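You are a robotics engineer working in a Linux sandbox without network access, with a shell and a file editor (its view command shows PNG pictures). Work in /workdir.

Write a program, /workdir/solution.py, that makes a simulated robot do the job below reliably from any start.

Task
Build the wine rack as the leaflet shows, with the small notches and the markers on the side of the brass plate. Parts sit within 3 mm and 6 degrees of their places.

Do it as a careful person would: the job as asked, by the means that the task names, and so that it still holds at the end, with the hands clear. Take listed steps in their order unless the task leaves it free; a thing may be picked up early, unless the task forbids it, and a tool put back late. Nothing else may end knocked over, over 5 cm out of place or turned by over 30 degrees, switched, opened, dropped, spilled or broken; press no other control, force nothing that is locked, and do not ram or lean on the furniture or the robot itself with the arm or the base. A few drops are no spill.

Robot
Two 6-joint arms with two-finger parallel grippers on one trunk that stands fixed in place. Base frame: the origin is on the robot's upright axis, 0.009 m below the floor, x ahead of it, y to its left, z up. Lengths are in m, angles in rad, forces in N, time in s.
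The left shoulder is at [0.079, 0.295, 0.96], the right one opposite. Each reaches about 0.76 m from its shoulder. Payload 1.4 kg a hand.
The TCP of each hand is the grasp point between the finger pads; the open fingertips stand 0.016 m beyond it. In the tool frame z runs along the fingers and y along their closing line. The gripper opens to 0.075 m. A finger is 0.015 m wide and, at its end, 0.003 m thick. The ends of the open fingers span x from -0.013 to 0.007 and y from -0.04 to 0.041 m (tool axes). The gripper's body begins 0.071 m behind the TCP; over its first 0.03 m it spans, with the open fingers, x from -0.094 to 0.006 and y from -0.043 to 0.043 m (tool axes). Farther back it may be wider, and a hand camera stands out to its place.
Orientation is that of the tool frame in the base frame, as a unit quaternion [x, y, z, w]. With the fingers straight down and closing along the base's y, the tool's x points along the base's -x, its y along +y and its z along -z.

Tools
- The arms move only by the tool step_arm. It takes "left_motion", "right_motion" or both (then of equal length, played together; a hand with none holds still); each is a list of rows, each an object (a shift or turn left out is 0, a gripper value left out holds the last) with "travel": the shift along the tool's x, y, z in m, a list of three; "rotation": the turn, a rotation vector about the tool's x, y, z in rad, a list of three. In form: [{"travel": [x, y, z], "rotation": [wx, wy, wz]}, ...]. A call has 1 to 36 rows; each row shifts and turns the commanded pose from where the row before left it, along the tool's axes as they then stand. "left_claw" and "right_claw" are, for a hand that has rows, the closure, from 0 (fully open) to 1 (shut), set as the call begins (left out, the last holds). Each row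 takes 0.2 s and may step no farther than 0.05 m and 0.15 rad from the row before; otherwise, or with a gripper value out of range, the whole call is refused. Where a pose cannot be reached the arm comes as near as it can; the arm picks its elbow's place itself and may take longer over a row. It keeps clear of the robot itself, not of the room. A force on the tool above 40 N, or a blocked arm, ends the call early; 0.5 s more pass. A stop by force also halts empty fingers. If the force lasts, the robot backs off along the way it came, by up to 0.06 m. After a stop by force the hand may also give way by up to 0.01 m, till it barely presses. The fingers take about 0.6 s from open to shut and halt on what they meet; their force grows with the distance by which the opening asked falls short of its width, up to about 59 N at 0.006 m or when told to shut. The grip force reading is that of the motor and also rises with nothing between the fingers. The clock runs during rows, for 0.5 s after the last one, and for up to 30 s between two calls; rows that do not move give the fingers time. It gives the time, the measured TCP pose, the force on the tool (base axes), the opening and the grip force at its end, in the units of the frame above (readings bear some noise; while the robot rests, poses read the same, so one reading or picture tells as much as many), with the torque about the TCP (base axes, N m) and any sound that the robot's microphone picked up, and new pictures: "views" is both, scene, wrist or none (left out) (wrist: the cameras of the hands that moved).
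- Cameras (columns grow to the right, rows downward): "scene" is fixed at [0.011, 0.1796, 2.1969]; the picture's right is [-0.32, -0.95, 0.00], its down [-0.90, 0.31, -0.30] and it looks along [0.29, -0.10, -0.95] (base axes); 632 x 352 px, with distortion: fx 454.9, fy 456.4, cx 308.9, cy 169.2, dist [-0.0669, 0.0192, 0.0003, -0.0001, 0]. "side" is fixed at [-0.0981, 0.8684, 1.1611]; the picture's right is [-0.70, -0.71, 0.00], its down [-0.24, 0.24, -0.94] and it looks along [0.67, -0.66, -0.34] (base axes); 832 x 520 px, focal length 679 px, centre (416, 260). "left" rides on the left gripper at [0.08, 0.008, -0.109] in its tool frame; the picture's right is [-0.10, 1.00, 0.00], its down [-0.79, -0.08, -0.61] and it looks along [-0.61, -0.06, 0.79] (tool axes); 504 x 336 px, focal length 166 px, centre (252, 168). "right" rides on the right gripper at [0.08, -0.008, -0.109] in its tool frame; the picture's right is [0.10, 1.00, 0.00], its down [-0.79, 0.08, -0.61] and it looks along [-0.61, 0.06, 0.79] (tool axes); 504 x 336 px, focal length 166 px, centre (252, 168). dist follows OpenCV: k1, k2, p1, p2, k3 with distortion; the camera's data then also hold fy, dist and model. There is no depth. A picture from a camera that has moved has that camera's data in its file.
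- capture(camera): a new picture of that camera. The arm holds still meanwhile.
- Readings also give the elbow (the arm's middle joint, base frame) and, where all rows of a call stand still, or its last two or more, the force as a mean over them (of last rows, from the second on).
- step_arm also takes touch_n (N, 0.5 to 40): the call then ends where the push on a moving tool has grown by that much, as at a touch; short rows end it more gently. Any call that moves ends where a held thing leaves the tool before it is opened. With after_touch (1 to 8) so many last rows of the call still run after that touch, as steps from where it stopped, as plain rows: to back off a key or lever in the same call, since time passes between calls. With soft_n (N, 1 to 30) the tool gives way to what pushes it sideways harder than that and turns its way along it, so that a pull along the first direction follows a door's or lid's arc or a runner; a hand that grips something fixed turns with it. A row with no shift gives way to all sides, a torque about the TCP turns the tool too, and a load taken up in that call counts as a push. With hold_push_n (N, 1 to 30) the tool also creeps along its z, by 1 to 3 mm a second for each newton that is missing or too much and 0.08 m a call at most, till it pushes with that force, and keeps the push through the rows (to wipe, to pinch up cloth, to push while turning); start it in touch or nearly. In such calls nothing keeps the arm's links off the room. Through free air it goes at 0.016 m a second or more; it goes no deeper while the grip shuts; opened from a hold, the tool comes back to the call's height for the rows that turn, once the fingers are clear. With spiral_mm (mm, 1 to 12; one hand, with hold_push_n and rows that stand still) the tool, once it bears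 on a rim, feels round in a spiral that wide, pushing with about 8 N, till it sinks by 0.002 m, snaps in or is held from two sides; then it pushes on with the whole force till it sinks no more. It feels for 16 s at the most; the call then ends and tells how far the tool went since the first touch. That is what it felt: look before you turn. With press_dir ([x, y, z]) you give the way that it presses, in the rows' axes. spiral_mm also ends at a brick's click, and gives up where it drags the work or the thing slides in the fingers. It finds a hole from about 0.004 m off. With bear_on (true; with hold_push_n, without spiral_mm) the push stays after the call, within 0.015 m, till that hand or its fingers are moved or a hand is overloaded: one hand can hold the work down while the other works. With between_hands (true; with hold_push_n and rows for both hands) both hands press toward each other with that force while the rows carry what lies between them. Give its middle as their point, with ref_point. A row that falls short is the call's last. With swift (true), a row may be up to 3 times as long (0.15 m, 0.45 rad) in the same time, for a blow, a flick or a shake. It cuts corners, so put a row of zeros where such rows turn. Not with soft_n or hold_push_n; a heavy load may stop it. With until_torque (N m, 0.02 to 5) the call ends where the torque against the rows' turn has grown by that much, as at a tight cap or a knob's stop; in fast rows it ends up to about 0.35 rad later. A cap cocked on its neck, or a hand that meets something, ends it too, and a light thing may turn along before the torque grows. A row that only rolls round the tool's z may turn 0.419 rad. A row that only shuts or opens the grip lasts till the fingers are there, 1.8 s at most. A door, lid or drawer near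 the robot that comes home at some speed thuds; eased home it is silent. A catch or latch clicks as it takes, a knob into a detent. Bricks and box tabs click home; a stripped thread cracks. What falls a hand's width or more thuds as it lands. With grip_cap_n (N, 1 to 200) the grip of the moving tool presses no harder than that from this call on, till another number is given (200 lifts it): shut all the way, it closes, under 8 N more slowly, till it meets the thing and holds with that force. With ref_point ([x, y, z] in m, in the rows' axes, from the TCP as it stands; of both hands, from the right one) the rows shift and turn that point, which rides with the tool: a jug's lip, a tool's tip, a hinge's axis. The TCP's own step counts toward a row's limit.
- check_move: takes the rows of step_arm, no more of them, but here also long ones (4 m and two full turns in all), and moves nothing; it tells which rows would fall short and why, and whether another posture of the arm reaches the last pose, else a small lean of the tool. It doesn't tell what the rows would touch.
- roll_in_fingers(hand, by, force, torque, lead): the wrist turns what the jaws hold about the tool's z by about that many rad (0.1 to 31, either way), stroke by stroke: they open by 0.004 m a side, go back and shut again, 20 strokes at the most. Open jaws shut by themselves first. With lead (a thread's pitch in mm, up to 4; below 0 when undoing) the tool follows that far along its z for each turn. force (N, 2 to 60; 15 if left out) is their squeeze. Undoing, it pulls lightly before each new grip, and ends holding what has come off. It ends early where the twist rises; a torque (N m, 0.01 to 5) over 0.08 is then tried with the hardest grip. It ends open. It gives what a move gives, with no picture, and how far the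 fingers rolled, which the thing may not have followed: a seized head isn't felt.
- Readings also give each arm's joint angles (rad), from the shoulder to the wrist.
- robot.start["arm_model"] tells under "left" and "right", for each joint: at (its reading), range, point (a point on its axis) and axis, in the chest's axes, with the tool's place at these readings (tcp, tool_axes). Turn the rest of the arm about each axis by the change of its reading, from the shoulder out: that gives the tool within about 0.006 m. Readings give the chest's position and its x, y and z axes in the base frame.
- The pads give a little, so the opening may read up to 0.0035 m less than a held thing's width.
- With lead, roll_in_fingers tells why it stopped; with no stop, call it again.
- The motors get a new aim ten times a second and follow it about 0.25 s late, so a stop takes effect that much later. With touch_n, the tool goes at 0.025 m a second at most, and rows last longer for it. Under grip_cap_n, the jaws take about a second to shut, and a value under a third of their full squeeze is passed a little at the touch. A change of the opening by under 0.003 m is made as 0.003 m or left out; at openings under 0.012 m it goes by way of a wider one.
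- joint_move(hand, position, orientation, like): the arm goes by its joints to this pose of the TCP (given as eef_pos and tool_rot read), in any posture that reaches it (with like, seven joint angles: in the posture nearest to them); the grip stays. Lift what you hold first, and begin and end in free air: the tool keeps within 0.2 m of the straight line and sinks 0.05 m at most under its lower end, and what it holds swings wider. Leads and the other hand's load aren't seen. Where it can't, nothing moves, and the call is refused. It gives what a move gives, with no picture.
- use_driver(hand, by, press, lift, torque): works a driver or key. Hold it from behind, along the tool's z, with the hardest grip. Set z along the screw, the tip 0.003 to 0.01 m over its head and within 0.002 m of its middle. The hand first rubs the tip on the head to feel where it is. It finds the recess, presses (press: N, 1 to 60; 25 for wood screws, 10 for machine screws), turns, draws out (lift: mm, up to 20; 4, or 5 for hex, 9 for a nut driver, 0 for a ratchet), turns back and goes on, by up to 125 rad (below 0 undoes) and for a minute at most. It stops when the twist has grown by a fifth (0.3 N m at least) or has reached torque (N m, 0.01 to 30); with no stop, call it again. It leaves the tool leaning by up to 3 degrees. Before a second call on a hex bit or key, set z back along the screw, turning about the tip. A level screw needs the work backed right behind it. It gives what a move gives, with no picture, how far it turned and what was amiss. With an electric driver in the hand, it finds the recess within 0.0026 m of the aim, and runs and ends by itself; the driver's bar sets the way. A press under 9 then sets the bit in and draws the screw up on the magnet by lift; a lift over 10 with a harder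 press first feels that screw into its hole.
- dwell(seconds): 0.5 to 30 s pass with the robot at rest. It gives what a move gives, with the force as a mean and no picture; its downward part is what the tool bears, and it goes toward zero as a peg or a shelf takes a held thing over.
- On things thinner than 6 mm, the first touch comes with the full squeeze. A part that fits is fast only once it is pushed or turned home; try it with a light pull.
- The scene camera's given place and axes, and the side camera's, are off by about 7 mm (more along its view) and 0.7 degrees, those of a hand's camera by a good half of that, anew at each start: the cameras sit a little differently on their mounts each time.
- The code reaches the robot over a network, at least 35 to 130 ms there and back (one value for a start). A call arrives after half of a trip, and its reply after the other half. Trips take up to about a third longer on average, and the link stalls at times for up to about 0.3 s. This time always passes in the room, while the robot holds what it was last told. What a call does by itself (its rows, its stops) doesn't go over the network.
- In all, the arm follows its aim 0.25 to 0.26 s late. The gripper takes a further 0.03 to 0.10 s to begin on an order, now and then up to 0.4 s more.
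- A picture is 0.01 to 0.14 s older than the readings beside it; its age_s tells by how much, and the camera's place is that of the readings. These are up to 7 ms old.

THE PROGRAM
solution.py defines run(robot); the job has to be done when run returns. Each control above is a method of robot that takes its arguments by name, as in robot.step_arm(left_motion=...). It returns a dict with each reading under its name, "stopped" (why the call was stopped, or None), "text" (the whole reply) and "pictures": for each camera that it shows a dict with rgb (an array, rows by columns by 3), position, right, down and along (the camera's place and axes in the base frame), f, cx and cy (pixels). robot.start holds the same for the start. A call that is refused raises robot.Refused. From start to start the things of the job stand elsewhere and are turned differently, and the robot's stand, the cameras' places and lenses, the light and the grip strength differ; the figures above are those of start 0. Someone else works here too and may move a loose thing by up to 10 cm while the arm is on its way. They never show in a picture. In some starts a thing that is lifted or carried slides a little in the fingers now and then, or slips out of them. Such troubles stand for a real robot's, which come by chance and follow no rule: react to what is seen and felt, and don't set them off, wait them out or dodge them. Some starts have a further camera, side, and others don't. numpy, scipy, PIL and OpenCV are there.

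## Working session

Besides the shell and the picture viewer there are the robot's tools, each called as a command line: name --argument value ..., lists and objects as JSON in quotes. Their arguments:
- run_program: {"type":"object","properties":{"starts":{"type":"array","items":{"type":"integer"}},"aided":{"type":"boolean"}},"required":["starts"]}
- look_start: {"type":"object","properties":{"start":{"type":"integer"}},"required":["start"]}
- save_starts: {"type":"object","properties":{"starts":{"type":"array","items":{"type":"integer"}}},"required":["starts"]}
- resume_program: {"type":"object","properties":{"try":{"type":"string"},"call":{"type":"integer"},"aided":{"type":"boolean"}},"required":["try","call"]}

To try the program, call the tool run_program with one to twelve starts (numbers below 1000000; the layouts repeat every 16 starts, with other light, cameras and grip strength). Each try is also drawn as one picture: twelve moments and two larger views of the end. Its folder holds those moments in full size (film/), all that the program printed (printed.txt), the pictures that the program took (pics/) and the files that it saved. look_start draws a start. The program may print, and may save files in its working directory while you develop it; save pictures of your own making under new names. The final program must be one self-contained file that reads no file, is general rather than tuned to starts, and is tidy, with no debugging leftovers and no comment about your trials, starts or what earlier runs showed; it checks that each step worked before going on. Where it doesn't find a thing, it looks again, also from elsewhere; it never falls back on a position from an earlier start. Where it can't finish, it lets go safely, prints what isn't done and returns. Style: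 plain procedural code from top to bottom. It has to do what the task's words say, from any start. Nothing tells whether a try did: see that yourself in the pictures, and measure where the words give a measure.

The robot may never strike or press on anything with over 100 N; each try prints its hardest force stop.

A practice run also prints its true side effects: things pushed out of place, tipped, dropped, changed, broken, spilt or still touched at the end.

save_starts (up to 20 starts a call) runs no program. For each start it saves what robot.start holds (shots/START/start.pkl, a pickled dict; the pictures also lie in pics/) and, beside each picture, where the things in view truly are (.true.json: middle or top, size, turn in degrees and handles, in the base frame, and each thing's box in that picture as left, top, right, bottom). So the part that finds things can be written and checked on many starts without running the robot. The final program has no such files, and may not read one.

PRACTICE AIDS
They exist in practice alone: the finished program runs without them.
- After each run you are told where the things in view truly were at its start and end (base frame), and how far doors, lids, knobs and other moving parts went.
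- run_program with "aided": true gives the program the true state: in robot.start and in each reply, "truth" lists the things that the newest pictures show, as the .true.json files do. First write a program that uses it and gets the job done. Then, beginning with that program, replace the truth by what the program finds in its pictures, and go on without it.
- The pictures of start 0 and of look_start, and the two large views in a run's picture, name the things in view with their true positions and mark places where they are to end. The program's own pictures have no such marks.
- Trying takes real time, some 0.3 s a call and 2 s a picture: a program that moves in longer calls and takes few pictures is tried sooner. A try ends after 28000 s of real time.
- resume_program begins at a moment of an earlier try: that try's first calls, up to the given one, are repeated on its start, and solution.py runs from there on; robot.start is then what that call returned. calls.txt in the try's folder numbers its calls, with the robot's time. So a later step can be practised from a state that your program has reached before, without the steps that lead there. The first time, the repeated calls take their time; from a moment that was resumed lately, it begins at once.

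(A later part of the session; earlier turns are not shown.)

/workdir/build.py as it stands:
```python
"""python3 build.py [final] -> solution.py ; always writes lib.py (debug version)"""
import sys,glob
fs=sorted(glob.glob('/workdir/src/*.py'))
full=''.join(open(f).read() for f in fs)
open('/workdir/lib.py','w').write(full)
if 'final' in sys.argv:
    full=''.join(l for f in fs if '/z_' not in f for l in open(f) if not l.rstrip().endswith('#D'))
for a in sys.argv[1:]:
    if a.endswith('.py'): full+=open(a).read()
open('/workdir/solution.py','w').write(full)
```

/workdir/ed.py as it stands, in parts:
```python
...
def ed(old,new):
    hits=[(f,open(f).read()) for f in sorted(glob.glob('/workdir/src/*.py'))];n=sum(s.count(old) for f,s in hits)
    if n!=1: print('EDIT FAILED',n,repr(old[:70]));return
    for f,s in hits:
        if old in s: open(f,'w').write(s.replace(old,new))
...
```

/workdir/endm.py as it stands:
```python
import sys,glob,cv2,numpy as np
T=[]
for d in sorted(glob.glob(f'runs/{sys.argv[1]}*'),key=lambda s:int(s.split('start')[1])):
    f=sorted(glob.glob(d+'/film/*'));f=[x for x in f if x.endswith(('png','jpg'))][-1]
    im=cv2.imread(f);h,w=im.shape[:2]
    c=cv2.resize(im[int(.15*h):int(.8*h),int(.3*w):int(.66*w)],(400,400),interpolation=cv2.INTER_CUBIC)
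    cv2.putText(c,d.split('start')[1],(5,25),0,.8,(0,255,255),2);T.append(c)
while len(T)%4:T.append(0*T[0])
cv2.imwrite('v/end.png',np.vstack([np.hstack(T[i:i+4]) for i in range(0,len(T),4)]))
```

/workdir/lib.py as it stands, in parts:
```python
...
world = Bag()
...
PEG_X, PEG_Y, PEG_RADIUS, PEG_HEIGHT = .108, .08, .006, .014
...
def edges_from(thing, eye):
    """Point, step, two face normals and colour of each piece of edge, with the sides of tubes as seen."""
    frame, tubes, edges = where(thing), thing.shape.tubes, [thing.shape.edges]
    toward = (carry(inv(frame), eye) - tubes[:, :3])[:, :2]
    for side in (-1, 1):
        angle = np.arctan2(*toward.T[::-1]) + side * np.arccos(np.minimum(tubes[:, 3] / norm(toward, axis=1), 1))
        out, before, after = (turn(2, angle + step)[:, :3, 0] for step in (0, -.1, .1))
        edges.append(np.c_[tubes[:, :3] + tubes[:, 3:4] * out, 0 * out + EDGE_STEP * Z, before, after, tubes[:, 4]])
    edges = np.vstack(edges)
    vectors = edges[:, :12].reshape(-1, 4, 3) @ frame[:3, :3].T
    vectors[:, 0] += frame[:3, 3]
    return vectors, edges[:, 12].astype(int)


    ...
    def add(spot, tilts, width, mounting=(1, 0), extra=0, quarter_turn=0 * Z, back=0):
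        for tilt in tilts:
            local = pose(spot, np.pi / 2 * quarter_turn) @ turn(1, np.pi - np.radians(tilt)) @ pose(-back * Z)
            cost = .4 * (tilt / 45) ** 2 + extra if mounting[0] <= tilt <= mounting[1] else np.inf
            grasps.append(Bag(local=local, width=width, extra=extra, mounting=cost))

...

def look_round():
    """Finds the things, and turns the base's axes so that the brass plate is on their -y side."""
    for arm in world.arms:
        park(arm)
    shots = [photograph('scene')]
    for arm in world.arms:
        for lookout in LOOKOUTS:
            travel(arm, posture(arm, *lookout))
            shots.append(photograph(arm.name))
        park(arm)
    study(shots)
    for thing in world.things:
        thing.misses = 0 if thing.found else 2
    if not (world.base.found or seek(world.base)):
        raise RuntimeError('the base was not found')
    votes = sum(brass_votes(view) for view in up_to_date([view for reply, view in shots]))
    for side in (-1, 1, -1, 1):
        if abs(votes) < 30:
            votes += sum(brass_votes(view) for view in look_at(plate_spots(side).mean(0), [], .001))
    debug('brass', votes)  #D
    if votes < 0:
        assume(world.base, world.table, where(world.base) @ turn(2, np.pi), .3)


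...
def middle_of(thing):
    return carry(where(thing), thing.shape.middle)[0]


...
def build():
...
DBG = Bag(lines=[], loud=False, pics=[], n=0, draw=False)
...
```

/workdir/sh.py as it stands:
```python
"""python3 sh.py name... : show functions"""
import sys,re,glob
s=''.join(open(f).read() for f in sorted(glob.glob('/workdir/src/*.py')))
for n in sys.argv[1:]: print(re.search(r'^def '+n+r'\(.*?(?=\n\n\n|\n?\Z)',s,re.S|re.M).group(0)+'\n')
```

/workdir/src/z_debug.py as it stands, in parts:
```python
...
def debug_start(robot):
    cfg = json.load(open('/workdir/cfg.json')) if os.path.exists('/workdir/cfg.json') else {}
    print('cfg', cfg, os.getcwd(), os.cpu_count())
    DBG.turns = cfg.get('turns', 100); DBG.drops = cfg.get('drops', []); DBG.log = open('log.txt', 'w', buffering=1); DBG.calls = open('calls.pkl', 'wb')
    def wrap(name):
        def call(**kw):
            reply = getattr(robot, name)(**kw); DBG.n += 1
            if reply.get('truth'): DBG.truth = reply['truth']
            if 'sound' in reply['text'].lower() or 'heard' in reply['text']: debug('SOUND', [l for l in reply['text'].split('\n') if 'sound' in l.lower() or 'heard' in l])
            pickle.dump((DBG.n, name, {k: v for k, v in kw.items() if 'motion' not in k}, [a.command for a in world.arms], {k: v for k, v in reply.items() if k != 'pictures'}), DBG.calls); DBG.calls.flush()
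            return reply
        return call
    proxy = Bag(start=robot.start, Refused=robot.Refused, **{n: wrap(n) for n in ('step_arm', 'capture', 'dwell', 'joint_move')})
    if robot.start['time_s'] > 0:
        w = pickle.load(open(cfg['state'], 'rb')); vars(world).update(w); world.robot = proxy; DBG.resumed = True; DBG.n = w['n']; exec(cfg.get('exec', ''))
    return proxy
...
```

run_program --starts '[88,89,90,91,92,93,94,95,96,99,100,102]'

```text
start 88: the program ran to its end; ended at 2034 s after 952 calls; force stops 0; side effects: none; picture: runs/027_start88/film.png
truly, at the start (base frame, m): wine rack base middle [0.452, -0.089, 0.764], turned -95.0 degrees; bottle rail middle [0.443, 0.083, 0.773], turned -9.0 degrees; neck rail middle [0.445, -0.28, 0.773], turned -8.0 degrees; red wine marker middle [0.279, 0.022, 0.761], turned -22.0 degrees; rack post middle [0.357, 0.364, 0.782], turned -149.0 degrees; rack post middle [0.395, 0.41, 0.782], turned 123.0 degrees; rack post middle [0.242, 0.266, 0.782], turned 21.0 degrees; rack post middle [0.313, 0.309, 0.782], turned -70.0 degrees; bottle rail middle [0.496, 0.14, 0.773], turned -17.0 degrees; neck rail middle [0.372, -0.352, 0.773], turned -1.0 degrees; green wine marker middle [0.27, -0.045, 0.761], turned 35.0 degrees; rack post middle [0.284, -0.218, 0.782], turned -97.0 degrees; rack post middle [0.209, -0.26, 0.782], turned -79.0 degrees; rack post middle [0.233, -0.179, 0.782], turned -109.0 degrees; rack post middle [0.234, -0.57, 0.782], turned -24.0 degrees; bottle rail middle [0.462, 0.206, 0.773], turned -9.0 degrees
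truly, at the end (base frame, m): wine rack base middle [0.344, -0.022, 0.764], turned -64.0 degrees; bottle rail middle [0.416, 0.012, 0.795], turned -64.0 degrees; neck rail middle [0.272, -0.057, 0.893], turned 116.0 degrees; red wine marker middle [0.271, -0.056, 0.797], turned -64.0 degrees; rack post middle [0.225, 0.04, 0.844], turned 96.0 degrees; rack post middle [0.369, 0.11, 0.844], turned 114.0 degrees; rack post middle [0.225, 0.04, 0.942], turned 40.0 degrees; rack post middle [0.369, 0.11, 0.942], turned -63.0 degrees; bottle rail middle [0.416, 0.012, 0.893], turned -64.0 degrees; neck rail middle [0.271, -0.057, 0.795], turned 116.0 degrees; green wine marker middle [0.272, -0.057, 0.895], turned -64.0 degrees; rack post middle [0.318, -0.154, 0.844], turned -96.0 degrees; rack post middle [0.463, -0.085, 0.942], turned -154.0 degrees; rack post middle [0.318, -0.154, 0.942], turned -120.0 degrees; rack post middle [0.463, -0.085, 0.844], turned 23.0 degrees; bottle rail middle [0.416, 0.012, 0.991], turned -64.0 degrees
The rack is built.

start 89: the program ran to its end; ended at 1935 s after 901 calls; force stops 0; side effects: none; picture: runs/027_start89/film.png
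truly, at the start (base frame, m): wine rack base middle [0.456, 0.001, 0.76], turned -101.0 degrees; bottle rail middle [0.492, 0.187, 0.769], turned -12.0 degrees; neck rail middle [0.473, -0.203, 0.769], turned -2.0 degrees; red wine marker middle [0.25, 0.076, 0.756], turned -112.0 degrees; rack post middle [0.269, 0.224, 0.778], turned -59.0 degrees; rack post middle [0.306, 0.176, 0.778], turned -110.0 degrees; rack post middle [0.292, -0.033, 0.778], turned 53.0 degrees; rack post middle [0.364, 0.428, 0.778], turned 13.0 degrees; bottle rail middle [0.539, 0.268, 0.769], turned -19.0 degrees; neck rail middle [0.353, -0.261, 0.769], turned 169.0 degrees; green wine marker middle [0.234, -0.059, 0.756], turned 79.0 degrees; rack post middle [0.318, -0.43, 0.778], turned 168.0 degrees; rack post middle [0.316, 0.031, 0.778], turned 105.0 degrees; rack post middle [0.237, -0.004, 0.778], turned 103.0 degrees; rack post middle [0.22, -0.309, 0.778], turned -121.0 degrees; bottle rail middle [0.312, 0.448, 0.769], turned 83.0 degrees
truly, at the end (base frame, m): wine rack base middle [0.33, 0.039, 0.76], turned -94.0 degrees; bottle rail middle [0.41, 0.033, 0.791], turned -94.0 degrees; neck rail middle [0.25, 0.045, 0.791], turned 86.0 degrees; red wine marker middle [0.25, 0.045, 0.792], turned -94.0 degrees; rack post middle [0.259, 0.153, 0.84], turned 125.0 degrees; rack post middle [0.258, 0.154, 0.938], turned -162.0 degrees; rack post middle [0.401, -0.074, 0.84], turned 35.0 degrees; rack post middle [0.242, -0.062, 0.938], turned -37.0 degrees; bottle rail middle [0.409, 0.033, 0.889], turned -94.0 degrees; neck rail middle [0.25, 0.046, 0.889], turned -94.0 degrees; green wine marker middle [0.25, 0.046, 0.89], turned 86.0 degrees; rack post middle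 [0.242, -0.062, 0.84], turned 134.0 degrees; rack post middle [0.418, 0.141, 0.84], turned 96.0 degrees; rack post middle [0.418, 0.141, 0.938], turned -155.0 degrees; rack post middle [0.401, -0.074, 0.938], turned -35.0 degrees; bottle rail middle [0.409, 0.034, 0.987], turned -94.0 degrees
The rack is built.

start 90: the program ran to its end; ended at 2255 s after 1025 calls; force stops 0; side effects: none; picture: runs/027_start90/film.png
truly, at the start (base frame, m): wine rack base middle [0.536, 0.069, 0.755], turned -2.0 degrees; bottle rail middle [0.487, 0.305, 0.764], turned -6.0 degrees; neck rail middle [0.548, -0.071, 0.764], turned -1.0 degrees; red wine marker middle [0.339, 0.067, 0.752], turned -119.0 degrees; rack post middle [0.332, 0.194, 0.773], turned -29.0 degrees; rack post middle [0.58, 0.218, 0.773], turned 112.0 degrees; rack post middle [0.41, 0.239, 0.773], turned 38.0 degrees; rack post middle [0.748, 0.481, 0.773], turned -148.0 degrees; bottle rail middle [0.511, 0.381, 0.764], turned -4.0 degrees; neck rail middle [0.536, -0.122, 0.764], turned -3.0 degrees; green wine marker middle [0.523, 0.228, 0.752], turned -118.0 degrees; rack post middle [0.431, -0.169, 0.773], turned 148.0 degrees; rack post middle [0.35, -0.093, 0.773], turned 0.0 degrees; rack post middle [0.34, -0.231, 0.773], turned 50.0 degrees; rack post middle [0.303, -0.126, 0.773], turned -70.0 degrees; bottle rail middle [0.529, 0.43, 0.764], turned -1.0 degrees
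truly, at the end (base frame, m): wine rack base middle [0.438, 0.016, 0.755], turned 24.0 degrees; bottle rail middle [0.406, 0.089, 0.786], turned 24.0 degrees; neck rail middle [0.47, -0.056, 0.982], turned 24.0 degrees; red wine marker middle [0.472, -0.056, 0.788], turned -156.0 degrees; rack post middle [0.307, 0.046, 0.835], turned 90.0 degrees; rack post middle [0.569, -0.013, 0.933], turned 99.0 degrees; rack post middle [0.504, 0.133, 0.835], turned 68.0 degrees; rack post middle [0.307, 0.046, 0.933], turned 161.0 degrees; bottle rail middle [0.406, 0.09, 0.982], turned 24.0 degrees; neck rail middle [0.47, -0.057, 0.786], turned 24.0 degrees; green wine marker middle [0.47, -0.056, 0.886], turned 24.0 degrees; rack post middle [0.569, -0.013, 0.835], turned 99.0 degrees; rack post middle [0.505, 0.133, 0.933], turned -5.0 degrees; rack post middle [0.372, -0.1, 0.835], turned 26.0 degrees; rack post middle [0.372, -0.1, 0.933], turned 148.0 degrees; bottle rail middle [0.406, 0.09, 0.884], turned 24.0 degrees
The rack is built.

start 91: the program ran to its end; ended at 2269 s after 996 calls; force stops 0; side effects: none; picture: runs/027_start91/film.png
truly, at the start (base frame, m): wine rack base middle [0.558, 0.018, 0.755], turned -105.0 degrees; bottle rail middle [0.571, 0.2, 0.764], turned 173.0 degrees; neck rail middle [0.443, -0.145, 0.764], turned -11.0 degrees; red wine marker middle [0.418, 0.28, 0.751], turned 109.0 degrees; rack post middle [0.482, 0.427, 0.773], turned 136.0 degrees; rack post middle [0.409, 0.203, 0.773], turned -111.0 degrees; rack post middle [0.564, 0.465, 0.773], turned 155.0 degrees; rack post middle [0.714, 0.447, 0.773], turned 26.0 degrees; bottle rail middle [0.606, 0.272, 0.764], turned -15.0 degrees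; neck rail middle [0.488, -0.213, 0.764], turned -8.0 degrees; green wine marker middle [0.373, 0.055, 0.751], turned 166.0 degrees; rack post middle [0.3, -0.251, 0.773], turned -103.0 degrees; rack post middle [0.361, -0.085, 0.773], turned -102.0 degrees; rack post middle [0.432, -0.307, 0.773], turned 9.0 degrees; rack post middle [0.365, -0.013, 0.773], turned 43.0 degrees; bottle rail middle [0.665, 0.323, 0.764], turned -6.0 degrees
truly, at the end (base frame, m): wine rack base middle [0.452, -0.023, 0.755], turned -67.0 degrees; bottle rail middle [0.525, 0.008, 0.786], turned 113.0 degrees; neck rail middle [0.378, -0.054, 0.982], turned -67.0 degrees; red wine marker middle [0.377, -0.053, 0.787], turned 113.0 degrees; rack post middle [0.484, 0.107, 0.835], turned 131.0 degrees; rack post middle [0.336, 0.046, 0.835], turned -104.0 degrees; rack post middle [0.484, 0.107, 0.933], turned 92.0 degrees; rack post middle [0.336, 0.045, 0.933], turned -25.0 degrees; bottle rail middle [0.525, 0.008, 0.884], turned -67.0 degrees; neck rail middle [0.378, -0.054, 0.786], turned -67.0 degrees; green wine marker middle [0.377, -0.052, 0.885], turned 113.0 degrees; rack post middle [0.419, -0.154, 0.835], turned -32.0 degrees; rack post middle [0.419, -0.154, 0.933], turned -68.0 degrees; rack post middle [0.566, -0.092, 0.933], turned 87.0 degrees; rack post middle [0.567, -0.092, 0.835], turned -17.0 degrees; bottle rail middle [0.525, 0.008, 0.982], turned -67.0 degrees
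The rack is built.

start 92: the program ran to its end; ended at 1714 s after 811 calls; force stops 0; side effects: none; picture: runs/027_start92/film.png
truly, at the start (base frame, m): wine rack base middle [0.451, 0.079, 0.751], turned -95.0 degrees; bottle rail middle [0.506, 0.258, 0.76], turned -15.0 degrees; neck rail middle [0.437, -0.105, 0.76], turned -3.0 degrees; red wine marker middle [0.261, 0.27, 0.747], turned -138.0 degrees; rack post middle [0.306, 0.384, 0.769], turned 42.0 degrees; rack post middle [0.305, -0.003, 0.769], turned -132.0 degrees; rack post middle [0.474, 0.548, 0.769], turned 97.0 degrees; rack post middle [0.611, 0.561, 0.769], turned 85.0 degrees; bottle rail middle [0.463, 0.362, 0.76], turned -5.0 degrees; neck rail middle [0.415, -0.153, 0.76], turned -6.0 degrees; green wine marker middle [0.298, 0.156, 0.747], turned -136.0 degrees; rack post middle [0.243, 0.153, 0.769], turned -172.0 degrees; rack post middle [0.357, 0.27, 0.769], turned 1.0 degrees; rack post middle [0.237, -0.126, 0.769], turned -89.0 degrees; rack post middle [0.252, -0.29, 0.769], turned 25.0 degrees; bottle rail middle [0.477, 0.41, 0.76], turned -6.0 degrees
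truly, at the end (base frame, m): wine rack base middle [0.314, 0.075, 0.751], turned -87.0 degrees; bottle rail middle [0.393, 0.079, 0.782], turned -87.0 degrees; neck rail middle [0.233, 0.071, 0.978], turned 93.0 degrees; red wine marker middle [0.233, 0.072, 0.783], turned 93.0 degrees; rack post middle [0.387, 0.188, 0.929], turned 6.0 degrees; rack post middle [0.399, -0.029, 0.831], turned 144.0 degrees; rack post middle [0.398, -0.028, 0.929], turned 21.0 degrees; rack post middle [0.228, 0.178, 0.929], turned 113.0 degrees; bottle rail middle [0.393, 0.08, 0.978], turned -87.0 degrees; neck rail middle [0.234, 0.071, 0.88], turned 93.0 degrees; green wine marker middle [0.234, 0.07, 0.881], turned 93.0 degrees; rack post middle [0.228, 0.179, 0.831], turned -130.0 degrees; rack post middle [0.387, 0.187, 0.831], turned -11.0 degrees; rack post middle [0.239, -0.037, 0.929], turned 135.0 degrees; rack post middle [0.239, -0.037, 0.831], turned -69.0 degrees; bottle rail middle [0.393, 0.079, 0.88], turned -87.0 degrees
The rack is built.

start 93: the program ran to its end; ended at 2313 s after 1041 calls; force stops 0; side effects: none; picture: runs/027_start93/film.png
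truly, at the start (base frame, m): wine rack base middle [0.495, 0.008, 0.752], turned -4.0 degrees; bottle rail middle [0.552, 0.155, 0.761], turned -12.0 degrees; neck rail middle [0.58, -0.511, 0.761], turned -172.0 degrees; red wine marker middle [0.335, -0.202, 0.748], turned 129.0 degrees; rack post middle [0.367, 0.331, 0.77], turned 110.0 degrees; rack post middle [0.432, 0.419, 0.77], turned -98.0 degrees; rack post middle [0.311, 0.072, 0.77], turned -109.0 degrees; rack post middle [0.333, 0.137, 0.77], turned 117.0 degrees; bottle rail middle [0.646, 0.414, 0.761], turned -29.0 degrees; neck rail middle [0.495, -0.217, 0.761], turned 18.0 degrees; green wine marker middle [0.292, -0.074, 0.748], turned -79.0 degrees; rack post middle [0.306, 0.001, 0.77], turned 24.0 degrees; rack post middle [0.274, -0.145, 0.77], turned 124.0 degrees; rack post middle [0.272, -0.23, 0.77], turned 107.0 degrees; rack post middle [0.334, -0.123, 0.77], turned -86.0 degrees; bottle rail middle [0.538, 0.242, 0.761], turned -8.0 degrees
truly, at the end (base frame, m): wine rack base middle [0.423, -0.038, 0.752], turned -26.0 degrees; bottle rail middle [0.457, 0.035, 0.783], turned -26.0 degrees; neck rail middle [0.387, -0.109, 0.979], turned 154.0 degrees; red wine marker middle [0.388, -0.11, 0.784], turned 154.0 degrees; rack post middle [0.359, 0.081, 0.832], turned -154.0 degrees; rack post middle [0.554, -0.012, 0.832], turned -163.0 degrees; rack post middle [0.359, 0.081, 0.93], turned -101.0 degrees; rack post middle [0.29, -0.063, 0.93], turned 130.0 degrees; bottle rail middle [0.457, 0.035, 0.881], turned -26.0 degrees; neck rail middle [0.388, -0.109, 0.881], turned -26.0 degrees; green wine marker middle [0.387, -0.11, 0.882], turned 154.0 degrees; rack post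 middle [0.554, -0.012, 0.93], turned -38.0 degrees; rack post middle [0.485, -0.156, 0.93], turned -57.0 degrees; rack post middle [0.29, -0.063, 0.832], turned -70.0 degrees; rack post middle [0.485, -0.156, 0.832], turned -45.0 degrees; bottle rail middle [0.457, 0.035, 0.979], turned -26.0 degrees
The bottle rail slipped out of the fingers.
The rack is built.

start 94: the program ran to its end; ended at 2031 s after 885 calls; force stops 0; side effects: none; picture: runs/027_start94/film.png
truly, at the start (base frame, m): wine rack base middle [0.554, 0.073, 0.759], turned -89.0 degrees; bottle rail middle [0.545, 0.249, 0.768], turned -8.0 degrees; neck rail middle [0.543, -0.123, 0.768], turned 164.0 degrees; red wine marker middle [0.313, 0.089, 0.756], turned 80.0 degrees; rack post middle [0.453, 0.427, 0.777], turned 129.0 degrees; rack post middle [0.393, 0.372, 0.777], turned -25.0 degrees; rack post middle [0.372, 0.427, 0.777], turned -10.0 degrees; rack post middle [0.403, 0.166, 0.777], turned -36.0 degrees; bottle rail middle [0.631, 0.333, 0.768], turned 4.0 degrees; neck rail middle [0.528, -0.196, 0.768], turned -6.0 degrees; green wine marker middle [0.306, -0.066, 0.756], turned -146.0 degrees; rack post middle [0.357, -0.12, 0.777], turned 21.0 degrees; rack post middle [0.25, -0.3, 0.777], turned -79.0 degrees; rack post middle [0.306, 0.007, 0.777], turned 162.0 degrees; rack post middle [0.269, -0.258, 0.777], turned 89.0 degrees; bottle rail middle [0.473, 0.48, 0.768], turned -9.0 degrees
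truly, at the end (base frame, m): wine rack base middle [0.43, 0.089, 0.759], turned -69.0 degrees; bottle rail middle [0.504, 0.118, 0.79], turned -69.0 degrees; neck rail middle [0.355, 0.061, 0.79], turned -69.0 degrees; red wine marker middle [0.354, 0.061, 0.792], turned 110.0 degrees; rack post middle [0.542, 0.017, 0.937], turned 33.0 degrees; rack post middle [0.466, 0.219, 0.839], turned -67.0 degrees; rack post middle [0.393, -0.04, 0.839], turned -127.0 degrees; rack post middle [0.316, 0.162, 0.839], turned -89.0 degrees; bottle rail middle [0.504, 0.118, 0.888], turned -69.0 degrees; neck rail middle [0.354, 0.062, 0.986], turned 111.0 degrees; green wine marker middle [0.355, 0.061, 0.89], turned -69.0 degrees; rack post middle [0.543, 0.017, 0.839], turned 89.0 degrees; rack post middle [0.316, 0.162, 0.937], turned 64.0 degrees; rack post middle [0.466, 0.219, 0.937], turned 20.0 degrees; rack post middle [0.393, -0.039, 0.937], turned -48.0 degrees; bottle rail middle [0.504, 0.118, 0.986], turned -69.0 degrees
The rack is built.

start 95: the program ran to its end; ended at 2047 s after 955 calls; force stops 0; side effects: none; picture: runs/027_start95/film.png
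truly, at the start (base frame, m): wine rack base middle [0.484, 0.152, 0.765], turned -83.0 degrees; bottle rail middle [0.419, 0.343, 0.774], turned 4.0 degrees; neck rail middle [0.44, -0.044, 0.774], turned -5.0 degrees; red wine marker middle [0.297, 0.208, 0.762], turned 110.0 degrees; rack post middle [0.227, 0.142, 0.783], turned 94.0 degrees; rack post middle [0.247, 0.473, 0.783], turned -77.0 degrees; rack post middle [0.374, 0.608, 0.783], turned -44.0 degrees; rack post middle [0.315, 0.392, 0.783], turned 172.0 degrees; bottle rail middle [0.478, 0.391, 0.774], turned 1.0 degrees; neck rail middle [0.445, -0.118, 0.774], turned 6.0 degrees; green wine marker middle [0.243, 0.399, 0.762], turned -16.0 degrees; rack post middle [0.28, 0.278, 0.783], turned -41.0 degrees; rack post middle [0.279, 0.011, 0.783], turned 157.0 degrees; rack post middle [0.354, -0.296, 0.783], turned -137.0 degrees; rack post middle [0.299, -0.301, 0.783], turned 57.0 degrees; bottle rail middle [0.422, 0.442, 0.774], turned -1.0 degrees
truly, at the end (base frame, m): wine rack base middle [0.329, 0.085, 0.765], turned -81.0 degrees; bottle rail middle [0.408, 0.098, 0.992], turned -81.0 degrees; neck rail middle [0.25, 0.072, 0.796], turned 99.0 degrees; red wine marker middle [0.25, 0.072, 0.798], turned 99.0 degrees; rack post middle [0.426, -0.009, 0.845], turned 140.0 degrees; rack post middle [0.391, 0.205, 0.845], turned -91.0 degrees; rack post middle [0.425, -0.008, 0.943], turned -117.0 degrees; rack post middle [0.391, 0.205, 0.943], turned 80.0 degrees; bottle rail middle [0.408, 0.098, 0.894], turned -81.0 degrees; neck rail middle [0.25, 0.073, 0.992], turned 99.0 degrees; green wine marker middle [0.251, 0.072, 0.896], turned 99.0 degrees; rack post middle [0.233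, 0.179, 0.845], turned -5.0 degrees; rack post middle [0.267, -0.034, 0.943], turned 163.0 degrees; rack post middle [0.268, -0.034, 0.845], turned -135.0 degrees; rack post middle [0.233, 0.18, 0.943], turned -161.0 degrees; bottle rail middle [0.408, 0.098, 0.796], turned -81.0 degrees
The rack is built.

start 96: the program ran to its end; ended at 1871 s after 705 calls; force stops 1, the hardest at 40 N; side effects: none; picture: runs/027_start96/film.png
truly, at the start (base frame, m): wine rack base middle [0.563, 0.139, 0.76], turned -81.0 degrees; bottle rail middle [0.493, 0.308, 0.769], turned 9.0 degrees; neck rail middle [0.577, -0.042, 0.769], turned 6.0 degrees; red wine marker middle [0.33, 0.141, 0.756], turned -107.0 degrees; rack post middle [0.374, 0.216, 0.778], turned -124.0 degrees; rack post middle [0.275, 0.529, 0.778], turned 115.0 degrees; rack post middle [0.344, 0.552, 0.778], turned -137.0 degrees; rack post middle [0.301, 0.462, 0.778], turned 34.0 degrees; bottle rail middle [0.443, 0.347, 0.769], turned 10.0 degrees; neck rail middle [0.584, -0.105, 0.769], turned 4.0 degrees; green wine marker middle [0.401, 0.146, 0.756], turned -153.0 degrees; rack post middle [0.375, -0.069, 0.778], turned -14.0 degrees; rack post middle [0.521, -0.278, 0.778], turned -45.0 degrees; rack post middle [0.382, -0.213, 0.778], turned 139.0 degrees; rack post middle [0.692, -0.238, 0.778], turned -66.0 degrees; bottle rail middle [0.462, 0.429, 0.769], turned 24.0 degrees
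truly, at the end (base frame, m): wine rack base middle [0.406, 0.043, 0.76], turned -83.0 degrees; bottle rail middle [0.486, 0.053, 0.791], turned -83.0 degrees; neck rail middle [0.649, -0.314, 0.769], turned 9.0 degrees; red wine marker middle [0.327, 0.033, 0.792], turned -83.0 degrees; rack post middle [0.472, 0.16, 0.84], turned -93.0 degrees; rack post middle [0.313, 0.14, 0.84], turned -20.0 degrees; rack post middle [0.34, -0.074, 0.84], turned 134.0 degrees; rack post middle [0.301, 0.462, 0.778], turned 34.0 degrees; bottle rail middle [0.442, 0.351, 0.769], turned 12.0 degrees; neck rail middle [0.602, -0.114, 0.769], turned 10.0 degrees; green wine marker middle [0.426, 0.594, 0.756], turned 164.0 degrees; rack post middle [0.612, -0.252, 0.778], turned -30.0 degrees; rack post middle [0.521, -0.278, 0.778], turned -45.0 degrees; rack post middle [0.499, -0.054, 0.84], turned -137.0 degrees; rack post middle [0.692, -0.238, 0.778], turned -66.0 degrees; bottle rail middle [0.482, 0.335, 0.769], turned 12.0 degrees
The bottle rail slipped out of the fingers.
The bottle rail was not found.
The bottle rail has toppled over.
The bottle rail has toppled over.
Stopped: no bottle rail can be brought to the rack
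Not mounted: neck rail, bottle rail, green marker, post, post, post, post, neck rail, bottle rail, blue marker, top bar, top bar

start 99: the program ran to its end; ended at 1925 s after 899 calls; force stops 0; side effects: none; picture: runs/027_start99/film.png
truly, at the start (base frame, m): wine rack base middle [0.521, 0.021, 0.763], turned -84.0 degrees; bottle rail middle [0.485, 0.209, 0.772], turned -1.0 degrees; neck rail middle [0.53, -0.146, 0.772], turned 2.0 degrees; red wine marker middle [0.324, 0.164, 0.759], turned -44.0 degrees; rack post middle [0.442, 0.333, 0.781], turned 21.0 degrees; rack post middle [0.284, 0.346, 0.781], turned 92.0 degrees; rack post middle [0.413, 0.538, 0.781], turned 48.0 degrees; rack post middle [0.37, 0.378, 0.781], turned 140.0 degrees; bottle rail middle [0.475, 0.281, 0.772], turned 0.0 degrees; neck rail middle [0.447, -0.217, 0.772], turned 9.0 degrees; green wine marker middle [0.364, -0.032, 0.759], turned 55.0 degrees; rack post middle [0.322, -0.31, 0.781], turned 125.0 degrees; rack post middle [0.299, 0.101, 0.781], turned 67.0 degrees; rack post middle [0.313, -0.086, 0.781], turned 97.0 degrees; rack post middle [0.314, -0.41, 0.781], turned 124.0 degrees; bottle rail middle [0.591, 0.388, 0.772], turned 12.0 degrees
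truly, at the end (base frame, m): wine rack base middle [0.35, 0.02, 0.763], turned -81.0 degrees; bottle rail middle [0.429, 0.032, 0.794], turned -81.0 degrees; neck rail middle [0.271, 0.009, 0.794], turned 99.0 degrees; red wine marker middle [0.271, 0.008, 0.795], turned -82.0 degrees; rack post middle [0.255, 0.116, 0.941], turned -115.0 degrees; rack post middle [0.287, -0.098, 0.941], turned 95.0 degrees; rack post middle [0.413, 0.139, 0.941], turned -49.0 degrees; rack post middle [0.255, 0.115, 0.843], turned 101.0 degrees; bottle rail middle [0.429, 0.033, 0.99], turned -81.0 degrees; neck rail middle [0.271, 0.009, 0.99], turned 99.0 degrees; green wine marker middle [0.271, 0.009, 0.893], turned 99.0 degrees; rack post middle [0.445, -0.074, 0.941], turned -118.0 degrees; rack post middle [0.413, 0.139, 0.843], turned 80.0 degrees; rack post middle [0.446, -0.074, 0.843], turned 85.0 degrees; rack post middle [0.288, -0.098, 0.843], turned 108.0 degrees; bottle rail middle [0.429, 0.033, 0.892], turned -81.0 degrees
The rack is built.

start 100: the program ran to its end; ended at 2594 s after 1197 calls; force stops 1, the hardest at 40 N; side effects: none; picture: runs/027_start100/film.png
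truly, at the start (base frame, m): wine rack base middle [0.617, -0.156, 0.755], turned -99.0 degrees; bottle rail middle [0.611, 0.04, 0.764], turned -24.0 degrees; neck rail middle [0.562, -0.322, 0.764], turned -14.0 degrees; red wine marker middle [0.425, 0.114, 0.751], turned 176.0 degrees; rack post middle [0.551, 0.23, 0.773], turned 80.0 degrees; rack post middle [0.402, 0.066, 0.773], turned 89.0 degrees; rack post middle [0.446, -0.015, 0.773], turned -139.0 degrees; rack post middle [0.448, 0.209, 0.773], turned 84.0 degrees; bottle rail middle [0.627, 0.119, 0.764], turned -12.0 degrees; neck rail middle [0.525, -0.375, 0.764], turned -21.0 degrees; green wine marker middle [0.325, -0.333, 0.751], turned 126.0 degrees; rack post middle [0.385, -0.245, 0.773], turned 35.0 degrees; rack post middle [0.45, -0.121, 0.773], turned 41.0 degrees; rack post middle [0.294, -0.453, 0.773], turned 93.0 degrees; rack post middle [0.47, -0.181, 0.773], turned -6.0 degrees; bottle rail middle [0.786, 0.132, 0.764], turned 165.0 degrees
truly, at the end (base frame, m): wine rack base middle [0.487, -0.109, 0.755], turned -41.0 degrees; bottle rail middle [0.54, -0.049, 0.786], turned -41.0 degrees; neck rail middle [0.435, -0.169, 0.786], turned -41.0 degrees; red wine marker middle [0.434, -0.169, 0.787], turned -41.0 degrees; rack post middle [0.459, 0.022, 0.933], turned 72.0 degrees; rack post middle [0.516, -0.241, 0.933], turned 106.0 degrees; rack post middle [0.354, -0.098, 0.933], turned -136.0 degrees; rack post middle [0.459, 0.022, 0.835], turned 52.0 degrees; bottle rail middle [0.541, -0.049, 0.884], turned -41.0 degrees; neck rail middle [0.435, -0.169, 0.884], turned -41.0 degrees; green wine marker middle [0.434, -0.17, 0.885], turned 139.0 degrees; rack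 post middle [0.353, -0.098, 0.835], turned 114.0 degrees; rack post middle [0.516, -0.241, 0.835], turned -28.0 degrees; rack post middle [0.622, -0.12, 0.933], turned -162.0 degrees; rack post middle [0.622, -0.12, 0.835], turned 49.0 degrees; bottle rail middle [0.541, -0.049, 0.982], turned 139.0 degrees
The rack is built.

start 102: the program ran to its end; ended at 2296 s after 1004 calls; force stops 0; side effects: none; picture: runs/027_start102/film.png
truly, at the start (base frame, m): wine rack base middle [0.606, -0.012, 0.754], turned -99.0 degrees; bottle rail middle [0.562, 0.214, 0.763], turned -12.0 degrees; neck rail middle [0.552, -0.199, 0.763], turned -14.0 degrees; red wine marker middle [0.49, 0.166, 0.751], turned -160.0 degrees; rack post middle [0.458, 0.415, 0.772], turned -83.0 degrees; rack post middle [0.579, 0.449, 0.772], turned -69.0 degrees; rack post middle [0.433, 0.194, 0.772], turned 34.0 degrees; rack post middle [0.417, 0.332, 0.772], turned 71.0 degrees; bottle rail middle [0.717, 0.242, 0.763], turned -9.0 degrees; neck rail middle [0.498, -0.251, 0.763], turned -15.0 degrees; green wine marker middle [0.427, 0.066, 0.751], turned -158.0 degrees; rack post middle [0.439, -0.079, 0.772], turned 129.0 degrees; rack post middle [0.424, -0.333, 0.772], turned -60.0 degrees; rack post middle [0.343, -0.346, 0.772], turned -79.0 degrees; rack post middle [0.381, -0.279, 0.772], turned -37.0 degrees; bottle rail middle [0.651, 0.343, 0.763], turned -21.0 degrees
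truly, at the end (base frame, m): wine rack base middle [0.459, -0.106, 0.754], turned -42.0 degrees; bottle rail middle [0.513, -0.047, 0.785], turned -42.0 degrees; neck rail middle [0.404, -0.165, 0.785], turned -42.0 degrees; red wine marker middle [0.404, -0.164, 0.787], turned 137.0 degrees; rack post middle [0.433, 0.026, 0.932], turned -138.0 degrees; rack post middle [0.325, -0.092, 0.932], turned -148.0 degrees; rack post middle [0.433, 0.026, 0.834], turned 18.0 degrees; rack post middle [0.484, -0.237, 0.932], turned 24.0 degrees; bottle rail middle [0.513, -0.047, 0.981], turned -43.0 degrees; neck rail middle [0.405, -0.165, 0.883], turned -42.0 degrees; green wine marker middle [0.403, -0.164, 0.885], turned 137.0 degrees; rack post middle [0.592, -0.12, 0.834], turned 146.0 degrees; rack post middle [0.325, -0.092, 0.834], turned 156.0 degrees; rack post middle [0.484, -0.238, 0.834], turned 95.0 degrees; rack post middle [0.592, -0.12, 0.932], turned -18.0 degrees; bottle rail middle [0.513, -0.047, 0.883], turned -43.0 degrees
The rack is built.
```

View /workdir/runs/027_start96/film.png

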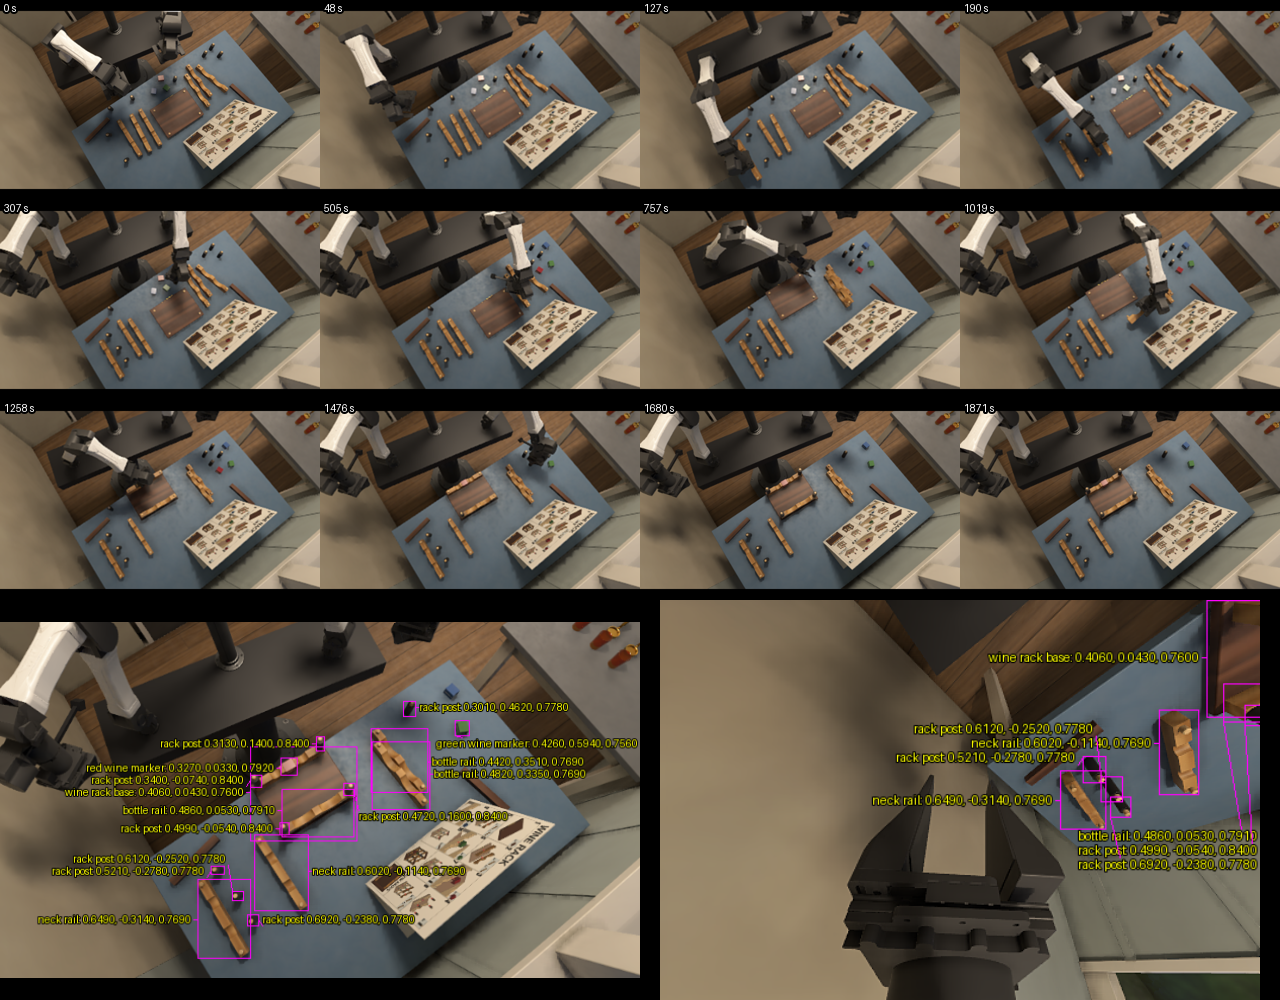

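```bash
cd /workdir && python3 endm.py 027; ls runs/027_start96/pics | grep png | sort -n | tail -75 | tr '\n' ' ' | sed 's/.png//g'
```

```text
447_left 454_left 460_left 465_right 469_right 475_right 478_right 482_right 490_right 493_right 498_right 504_left 507_left 512_left 515_left 519_left 525_left 528_left 536_left 539_left 545_left 548_left 555_left 560_left 563_left 566_left 571_right 575_right 581_right 584_right 587_right 594_right 599_right 604_left 608_left 613_left 616_left 619_left 626_left 631_left 634_left 637_left 642_left 645_left 648_left 655_left 660_left 664_left 667_left 672_left 676_left 679_left 685_left 690_left 693_left 697_left 701_left 704_scene 707_left 710_left 713_scene 716_left 719_left 723_left 726_left 730_left 733_left 739_right 744_left 747_left 750_scene 753_left 756_left 759_scene 762_left 
```

save_starts --starts '[96]'

```text
shots/96: start.pkl, pics/000_scene.true.json, pics/000_right.true.json, pics/000_left.true.json, pics/000_side.true.json
```

```bash
cd /workdir && ls runs/027_start96/pics | grep scene.png | sort -n | tr '\n' ' '; grep -c capture runs/027_start96/calls.txt; ls runs/027_start96/pics | grep png | sort -n | grep -n scene | head -4 | tr '\n' ' '; grep -n capture runs/027_start96/calls.txt | sed -n '44,62p' | cut -d' ' -f1,2 | tr '\n' ';'; python3 sh.py set_up detect placements fit_from best_cover polish unexplained nudged
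```

```text
000_scene.png 005_scene.png 309_scene.png 370_scene.png 704_scene.png 713_scene.png 750_scene.png 759_scene.png 168
3:000_scene.png 5:005_scene.png 66:309_scene.png 81:370_scene.png 184:184 466.2;187:187 475.1;195:195 492.5;199:199 506.1;202:202 510.8;208:208 526.0;211:211 532.1;217:217 550.0;221:221 564.4;224:224 568.7;229:229 582.0;232:232 588.1;243:243 625.5;247:247 632.7;252:252 650.9;255:255 655.7;260:260 666.0;264:264 673.8;267:267 680.4;def set_up(robot):
    vars(world).clear()
    vars(world).update(robot=robot, random=np.random.default_rng(0), nodes=[], arms=[], cameras={},
                       placed=False, caution=1)
    pictures = robot.start['pictures']
    world.table = add_node(None, pose(.74 * Z), [.03, .03, .015, 0, 0, .02], edge=None)
    world.cameras['scene'] = add_node(None, camera_pose(pictures['scene']), [.007, .007, .015, .012, .012, .012])
    for name, side in (('left', 1), ('right', -1)):
        shoulder = pose([.06, .3 * side, .96])
        root = add_node(None, shoulder @ turn(1, -.015), [.005, .003, .003, .006, .008, .002])
        arm = add_node(root, np.array([np.zeros(6), ARM_GIVE, np.zeros(6)]), ARM_SPREAD,
                       name=name, side=side, shoulder=shoulder, opening=FULL_OPENING, sag=np.zeros(6), astray=False)
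        arm.angles = arm.command = motor_angles(arm, robot.start)
        mounting = inv(chain(shoulder, arm.angles)[6]) @ camera_pose(pictures[name])
        world.arms.append(arm)
        world.cameras[name] = add_node(arm, mounting, [.0035] * 3 + [.006] * 3)
    world.shapes = {kind: make_shape(kind) for kind in dict.fromkeys(KINDS)}
    world.things = [add_node(world.table, pose(), np.zeros(6), kind=kind, shape=world.shapes[kind], found=False,
                             slot=None, checked_at=0, misses=0, failures=0, in_view=False, amiss=False) for kind in KINDS]
    world.base, world.parts = world.things[0], world.things[2:]
    world.slots, world.reserved = rack_slots(), []
    forget_certainty()

def detect(thing, views, fallen=False):
    """Seeks a thing all over the table by its colour, and accepts it where its edges show too."""
    maps = [unexplained(view, thing.shape.colour) for view in up_to_date(views)]
    spots = table_spots(.005 + .04 * thing.shape.high[1], .004)
    spots[:, 2] += BASE_HEIGHT * (fallen and is_over_base(spots))
    for attempt in range(5):
        fits = [fit for rest in resting_poses(thing, fallen) for rise in (0, .025)[:1 + fallen]
                for fit in placements(thing, rest, rise, spots, views, maps)]
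        for fit in 5 * fallen * sorted(fits, key=lambda fit: -fit.support)[:4]:
            fits.append(fit_from(thing, nudged(thing, fit.frame), fit.merit, fit.rise, views))
        thing.found = False
        if not fits:
            break
        best = max(fits, key=lambda fit: fit.support + .3 * fit.merit)
        debug('detect', thing.kind, best.support, best.merit, best.rise, to_six(best.frame), fallen and np.round([f.support for f in fits], 2))  #D
        if best.support > .52 - .25 * best.merit:
            assume(thing, world.table, best.frame, .5)
            world.covariance[thing.span, thing.span] += np.diag(np.repeat([.08, 1], 3) * best.rise) ** 2
            break
        spots = spots[norm((spots - carry(best.frame, thing.shape.middle))[:, :2], axis=1) > .03]
    return thing.found

def placements(thing, rest, rise, spots, views, maps):
    """Fits of a thing that lies in one way, flat on the table or about so much higher on something else."""
    hints = evidence(views, maps, spots + carry(rest, thing.shape.inside).mean(0) + rise * Z)
    if hints.max() <= .15:
        return
    merit, frame = best_cover(thing.shape, rest, rise, spots[hints > max(.15, .3 * hints.max())], views, maps)
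    quarters = (0, 1, 2, 3) if thing.kind in MARKERS else (0, 2)
    for quarter in quarters[:len(quarters) // 2 if rest[2, 2] > .9 else None] if merit > .1 else ():
        yield fit_from(thing, frame @ turn(2, quarter * np.pi / 2) @ rest, merit, rise, views)

def fit_from(thing, frame, merit, rise, views):
    assume(thing, world.table, frame, .5)
    polish(thing, views, rise > 0)
    return Bag(support=edge_support(thing, views) - 5 * rise, merit=merit, frame=where(thing), rise=rise)

def best_cover(shape, rest, rise, seeds, views, maps):
    """The pose near some seed points at which the shape's colour fills it and ends around it."""
    ring = np.clip(1.3 * turn(2, np.arange(16) * np.pi / 8)[:, :3, 0], -1, 1)
    ring *= carry(rest, shape.edges[:, :3]).max(0) + .014
    spread = np.array([0, 0, rise, .9 if shape.colour == PAPER else np.pi, 10 * rise])
    guesses = world.random.uniform(-spread, spread, (3000, 5))
    guesses[:, :3] += seeds[world.random.integers(len(seeds), size=3000)] + rise * Z
    for step in np.array([3, 2, 1.5, 1, .5, .3]) * (.004 + .04 * shape.high[1]):
        frames = pose(guesses[:, :3]) @ turn(2, guesses[:, 3]) @ turn(1, guesses[:, 4])
        inside = carry(frames @ rest, shape.inside)
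        merits = np.where(table_margin(inside) > 0, evidence(views, maps, inside), -1).mean(1)
        merits -= .7 * np.maximum(evidence(views, maps, carry(frames, ring)) + .1, 0).mean(1)
        leaders = guesses[np.argsort(-merits)[:20]]
        scatter = step * np.array([1, 1, rise > 0, .5 / norm(shape.high), (rise > 0) / norm(shape.high)])
        guesses = np.vstack([leaders, np.repeat(leaders, 20, 0) + world.random.normal(size=(400, 5)) * scatter])
        guesses[:, 2] = np.clip(guesses[:, 2], table_height(), seeds[:, 2].max() + 2 * rise)
    return merits.max(), frames[merits.argmax()]

def polish(thing, views, aloft):
    """Slides and turns a thing till its edges fit all the views."""
    for tolerances in ((3, 2, 1.5), (1.2, 1, .8)):
        outlines = [outline(view, [thing]) for view in views]
        candidates = np.concatenate([edge_candidates(view, lines) for view, lines in zip(views, outlines)], 1)
        pivot, motion = pose(where(thing)[:3, 3]), np.zeros(6)
        slopes = np.vstack([lines.slopes for lines in outlines]) @ adjoint(pivot) * [1, 1, aloft, aloft, aloft, 1]
        for tolerance in tolerances:
            offsets, trust = nearest_edges(candidates, slopes @ motion, tolerance)
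            weighted = slopes.T * trust * np.concatenate([lines.weights for lines in outlines])
            motion = np.linalg.solve(weighted @ slopes + np.diag(np.repeat([1e4, 10], 3)), weighted @ offsets)
        thing.local = inv(where(world.table)) @ pivot @ from_six(motion) @ inv(pivot) @ where(thing)

def unexplained(view, colour):
    """For each pixel, how much it speaks for a thing of that colour that has not been found yet."""
    mask = view.hidden.astype(np.uint8)
    for thing in found_things():
        points = carry(where(thing), thing.shape.edges[:, :3])
        points = points[(points - view.frame[:3, 3]) @ view.frame[:3, 2] > .015]
        if len(points) and thing.shape.colour in (colour, PAPER):
            cv2.fillConvexPoly(mask, cv2.convexHull(np.round(project(view, points)).astype(np.int32)), 1)
    gain = (1.2 * view.colours[colour] - view.colours[TABLE] - .2) * (mask == 0)
    return gain, np.where(mask, .3 * ~view.hidden, 1)

def nudged(thing, frame):
    middle = pose(carry(frame, thing.shape.middle)[0])
    shift, spin = world.random.normal(size=(2, 3)) * [[.002, .002, 0], [0, 0, .008 / norm(thing.shape.high)]]
    return middle @ pose(shift, spin) @ inv(middle) @ frame
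```

```bash
cd /workdir && sed -n 292,310p runs/027_start96/calls.txt | cut -d' ' -f1,2,4 | tr '\n' ';'; cat > e1.py <<'E'
from ed import *
ed('''    if robot.start['time_s'] > 0:
''','''    DBG.cfg = cfg
    if robot.start['time_s'] > 0 and 'state' not in cfg:
        robot.step_arm(left_motion=[{}] * 4, right_motion=[{}] * 4, left_claw=0, right_claw=0)
        proxy.start = dict(robot.dwell(seconds=.5)); proxy.start['pictures'] = {c: robot.capture(camera=c)['pictures'][c] for c in ('scene', 'left', 'right')}
        def set_up_astray(r, first=set_up):
            first(r)
            for a in world.arms: a.astray = True
        globals().update(set_up=set_up_astray)
    elif robot.start['time_s'] > 0:
''')
ed('''        look_round()
        build()
''','''        look_round()
        exec(getattr(DBG, 'cfg', {}).get('after', ''))  #D
        build()
''')
ed('''        for side in (-1, 1):
            add((0, 0, .02), (0, 15''','''        add((-PEG_X, 0, .0485), range(0, 61, 15), 2 * PEG_RADIUS, extra=4.5, back=.011)
        for side in (-1, 1):
            add((side * PEG_X, 0, .0485), range(-30, 61, 15), 2 * PEG_RADIUS, extra=3.5, quarter_turn=Z, back=.011)
            add((0, 0, .02), (0, 15''')
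E
python3 e1.py; cat > cfg.json <<'E'
{"turns":7,"after":"p=min([p for p in world.parts if p.kind=='bottle rail'],key=lambda p:norm(middle_of(p)[:2]-[.49,.33]))\np.found,p.misses=False,2"}
E
python3 build.py; grep -n "astray" src/g_move.py
```

```text
292 813.9 dwell;293 813.9 capture;294 838.2 step_arm;295 839.3 dwell;296 839.3 capture;297 868.7 step_arm;298 869.8 dwell;299 869.8 capture;300 905.0 step_arm;301 907.4 step_arm;302 908.4 dwell;303 908.5 capture;304 914.7 step_arm;305 919.6 step_arm;306 920.7 dwell;307 920.9 capture;308 924.7 step_arm;309 925.8 dwell;310 925.8 capture;41:                arm.command, arm.astray = arm.angles, not reply['stopped']
56:    arm.command, arm.astray = motor_angles(arm, reply), False
70:    if arm.astray:
89:        arm.command, arm.astray = arm.angles, True
```

resume_program --try "027_start96" --call 309 --aided true

```text
start 96: the program ran to its end; ended at 1236 s after 128 calls; force stops 1, the hardest at 40 N; side effects: none; picture: runs/029_start96/film.png
truly, at the start (base frame, m): wine rack base middle [0.563, 0.139, 0.76], turned -81.0 degrees; bottle rail middle [0.493, 0.308, 0.769], turned 9.0 degrees; neck rail middle [0.577, -0.042, 0.769], turned 6.0 degrees; red wine marker middle [0.33, 0.141, 0.756], turned -107.0 degrees; rack post middle [0.374, 0.216, 0.778], turned -124.0 degrees; rack post middle [0.275, 0.529, 0.778], turned 115.0 degrees; rack post middle [0.344, 0.552, 0.778], turned -137.0 degrees; rack post middle [0.301, 0.462, 0.778], turned 34.0 degrees; bottle rail middle [0.443, 0.347, 0.769], turned 10.0 degrees; neck rail middle [0.584, -0.105, 0.769], turned 4.0 degrees; green wine marker middle [0.401, 0.146, 0.756], turned -153.0 degrees; rack post middle [0.375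, -0.069, 0.778], turned -14.0 degrees; rack post middle [0.521, -0.278, 0.778], turned -45.0 degrees; rack post middle [0.382, -0.213, 0.778], turned 139.0 degrees; rack post middle [0.692, -0.238, 0.778], turned -66.0 degrees; bottle rail middle [0.462, 0.429, 0.769], turned 24.0 degrees
truly, at the end (base frame, m): wine rack base middle [0.407, 0.043, 0.76], turned -83.0 degrees; bottle rail middle [0.498, 0.275, 0.754], turned 9.0 degrees; neck rail middle [0.649, -0.314, 0.769], turned 9.0 degrees; red wine marker middle [0.433, 0.503, 0.756], turned 31.0 degrees; rack post middle [0.371, 0.475, 0.778], turned -46.0 degrees; rack post middle [0.275, 0.529, 0.778], turned 115.0 degrees; rack post middle [0.344, 0.552, 0.778], turned -137.0 degrees; rack post middle [0.301, 0.462, 0.778], turned 34.0 degrees; bottle rail middle [0.475, 0.259, 0.793], turned 3.0 degrees; neck rail middle [0.476, 0.419, 0.769], turned 12.0 degrees; green wine marker middle [0.426, 0.594, 0.756], turned 164.0 degrees; rack post middle [0.612, -0.252, 0.778], turned -30.0 degrees; rack post middle [0.521, -0.278, 0.778], turned -45.0 degrees; rack post middle [0.382, -0.213, 0.778], turned 139.0 degrees; rack post middle [0.692, -0.238, 0.778], turned -66.0 degrees; bottle rail middle [0.482, 0.332, 0.769], turned 12.0 degrees
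cfg {'turns': 7, 'after': "p=min([p for p in world.parts if p.kind=='bottle rail'],key=lambda p:norm(middle_of(p)[:2]-[.49,.33]))\np.found,p.misses=False,2"} /workdir/runs/029_start96 2
Not mounted: neck rail, bottle rail, red marker, post, post, post, post, neck rail, bottle rail, green marker, post, post, post, post, neck rail, bottle rail, blue marker, top bar, top bar
```

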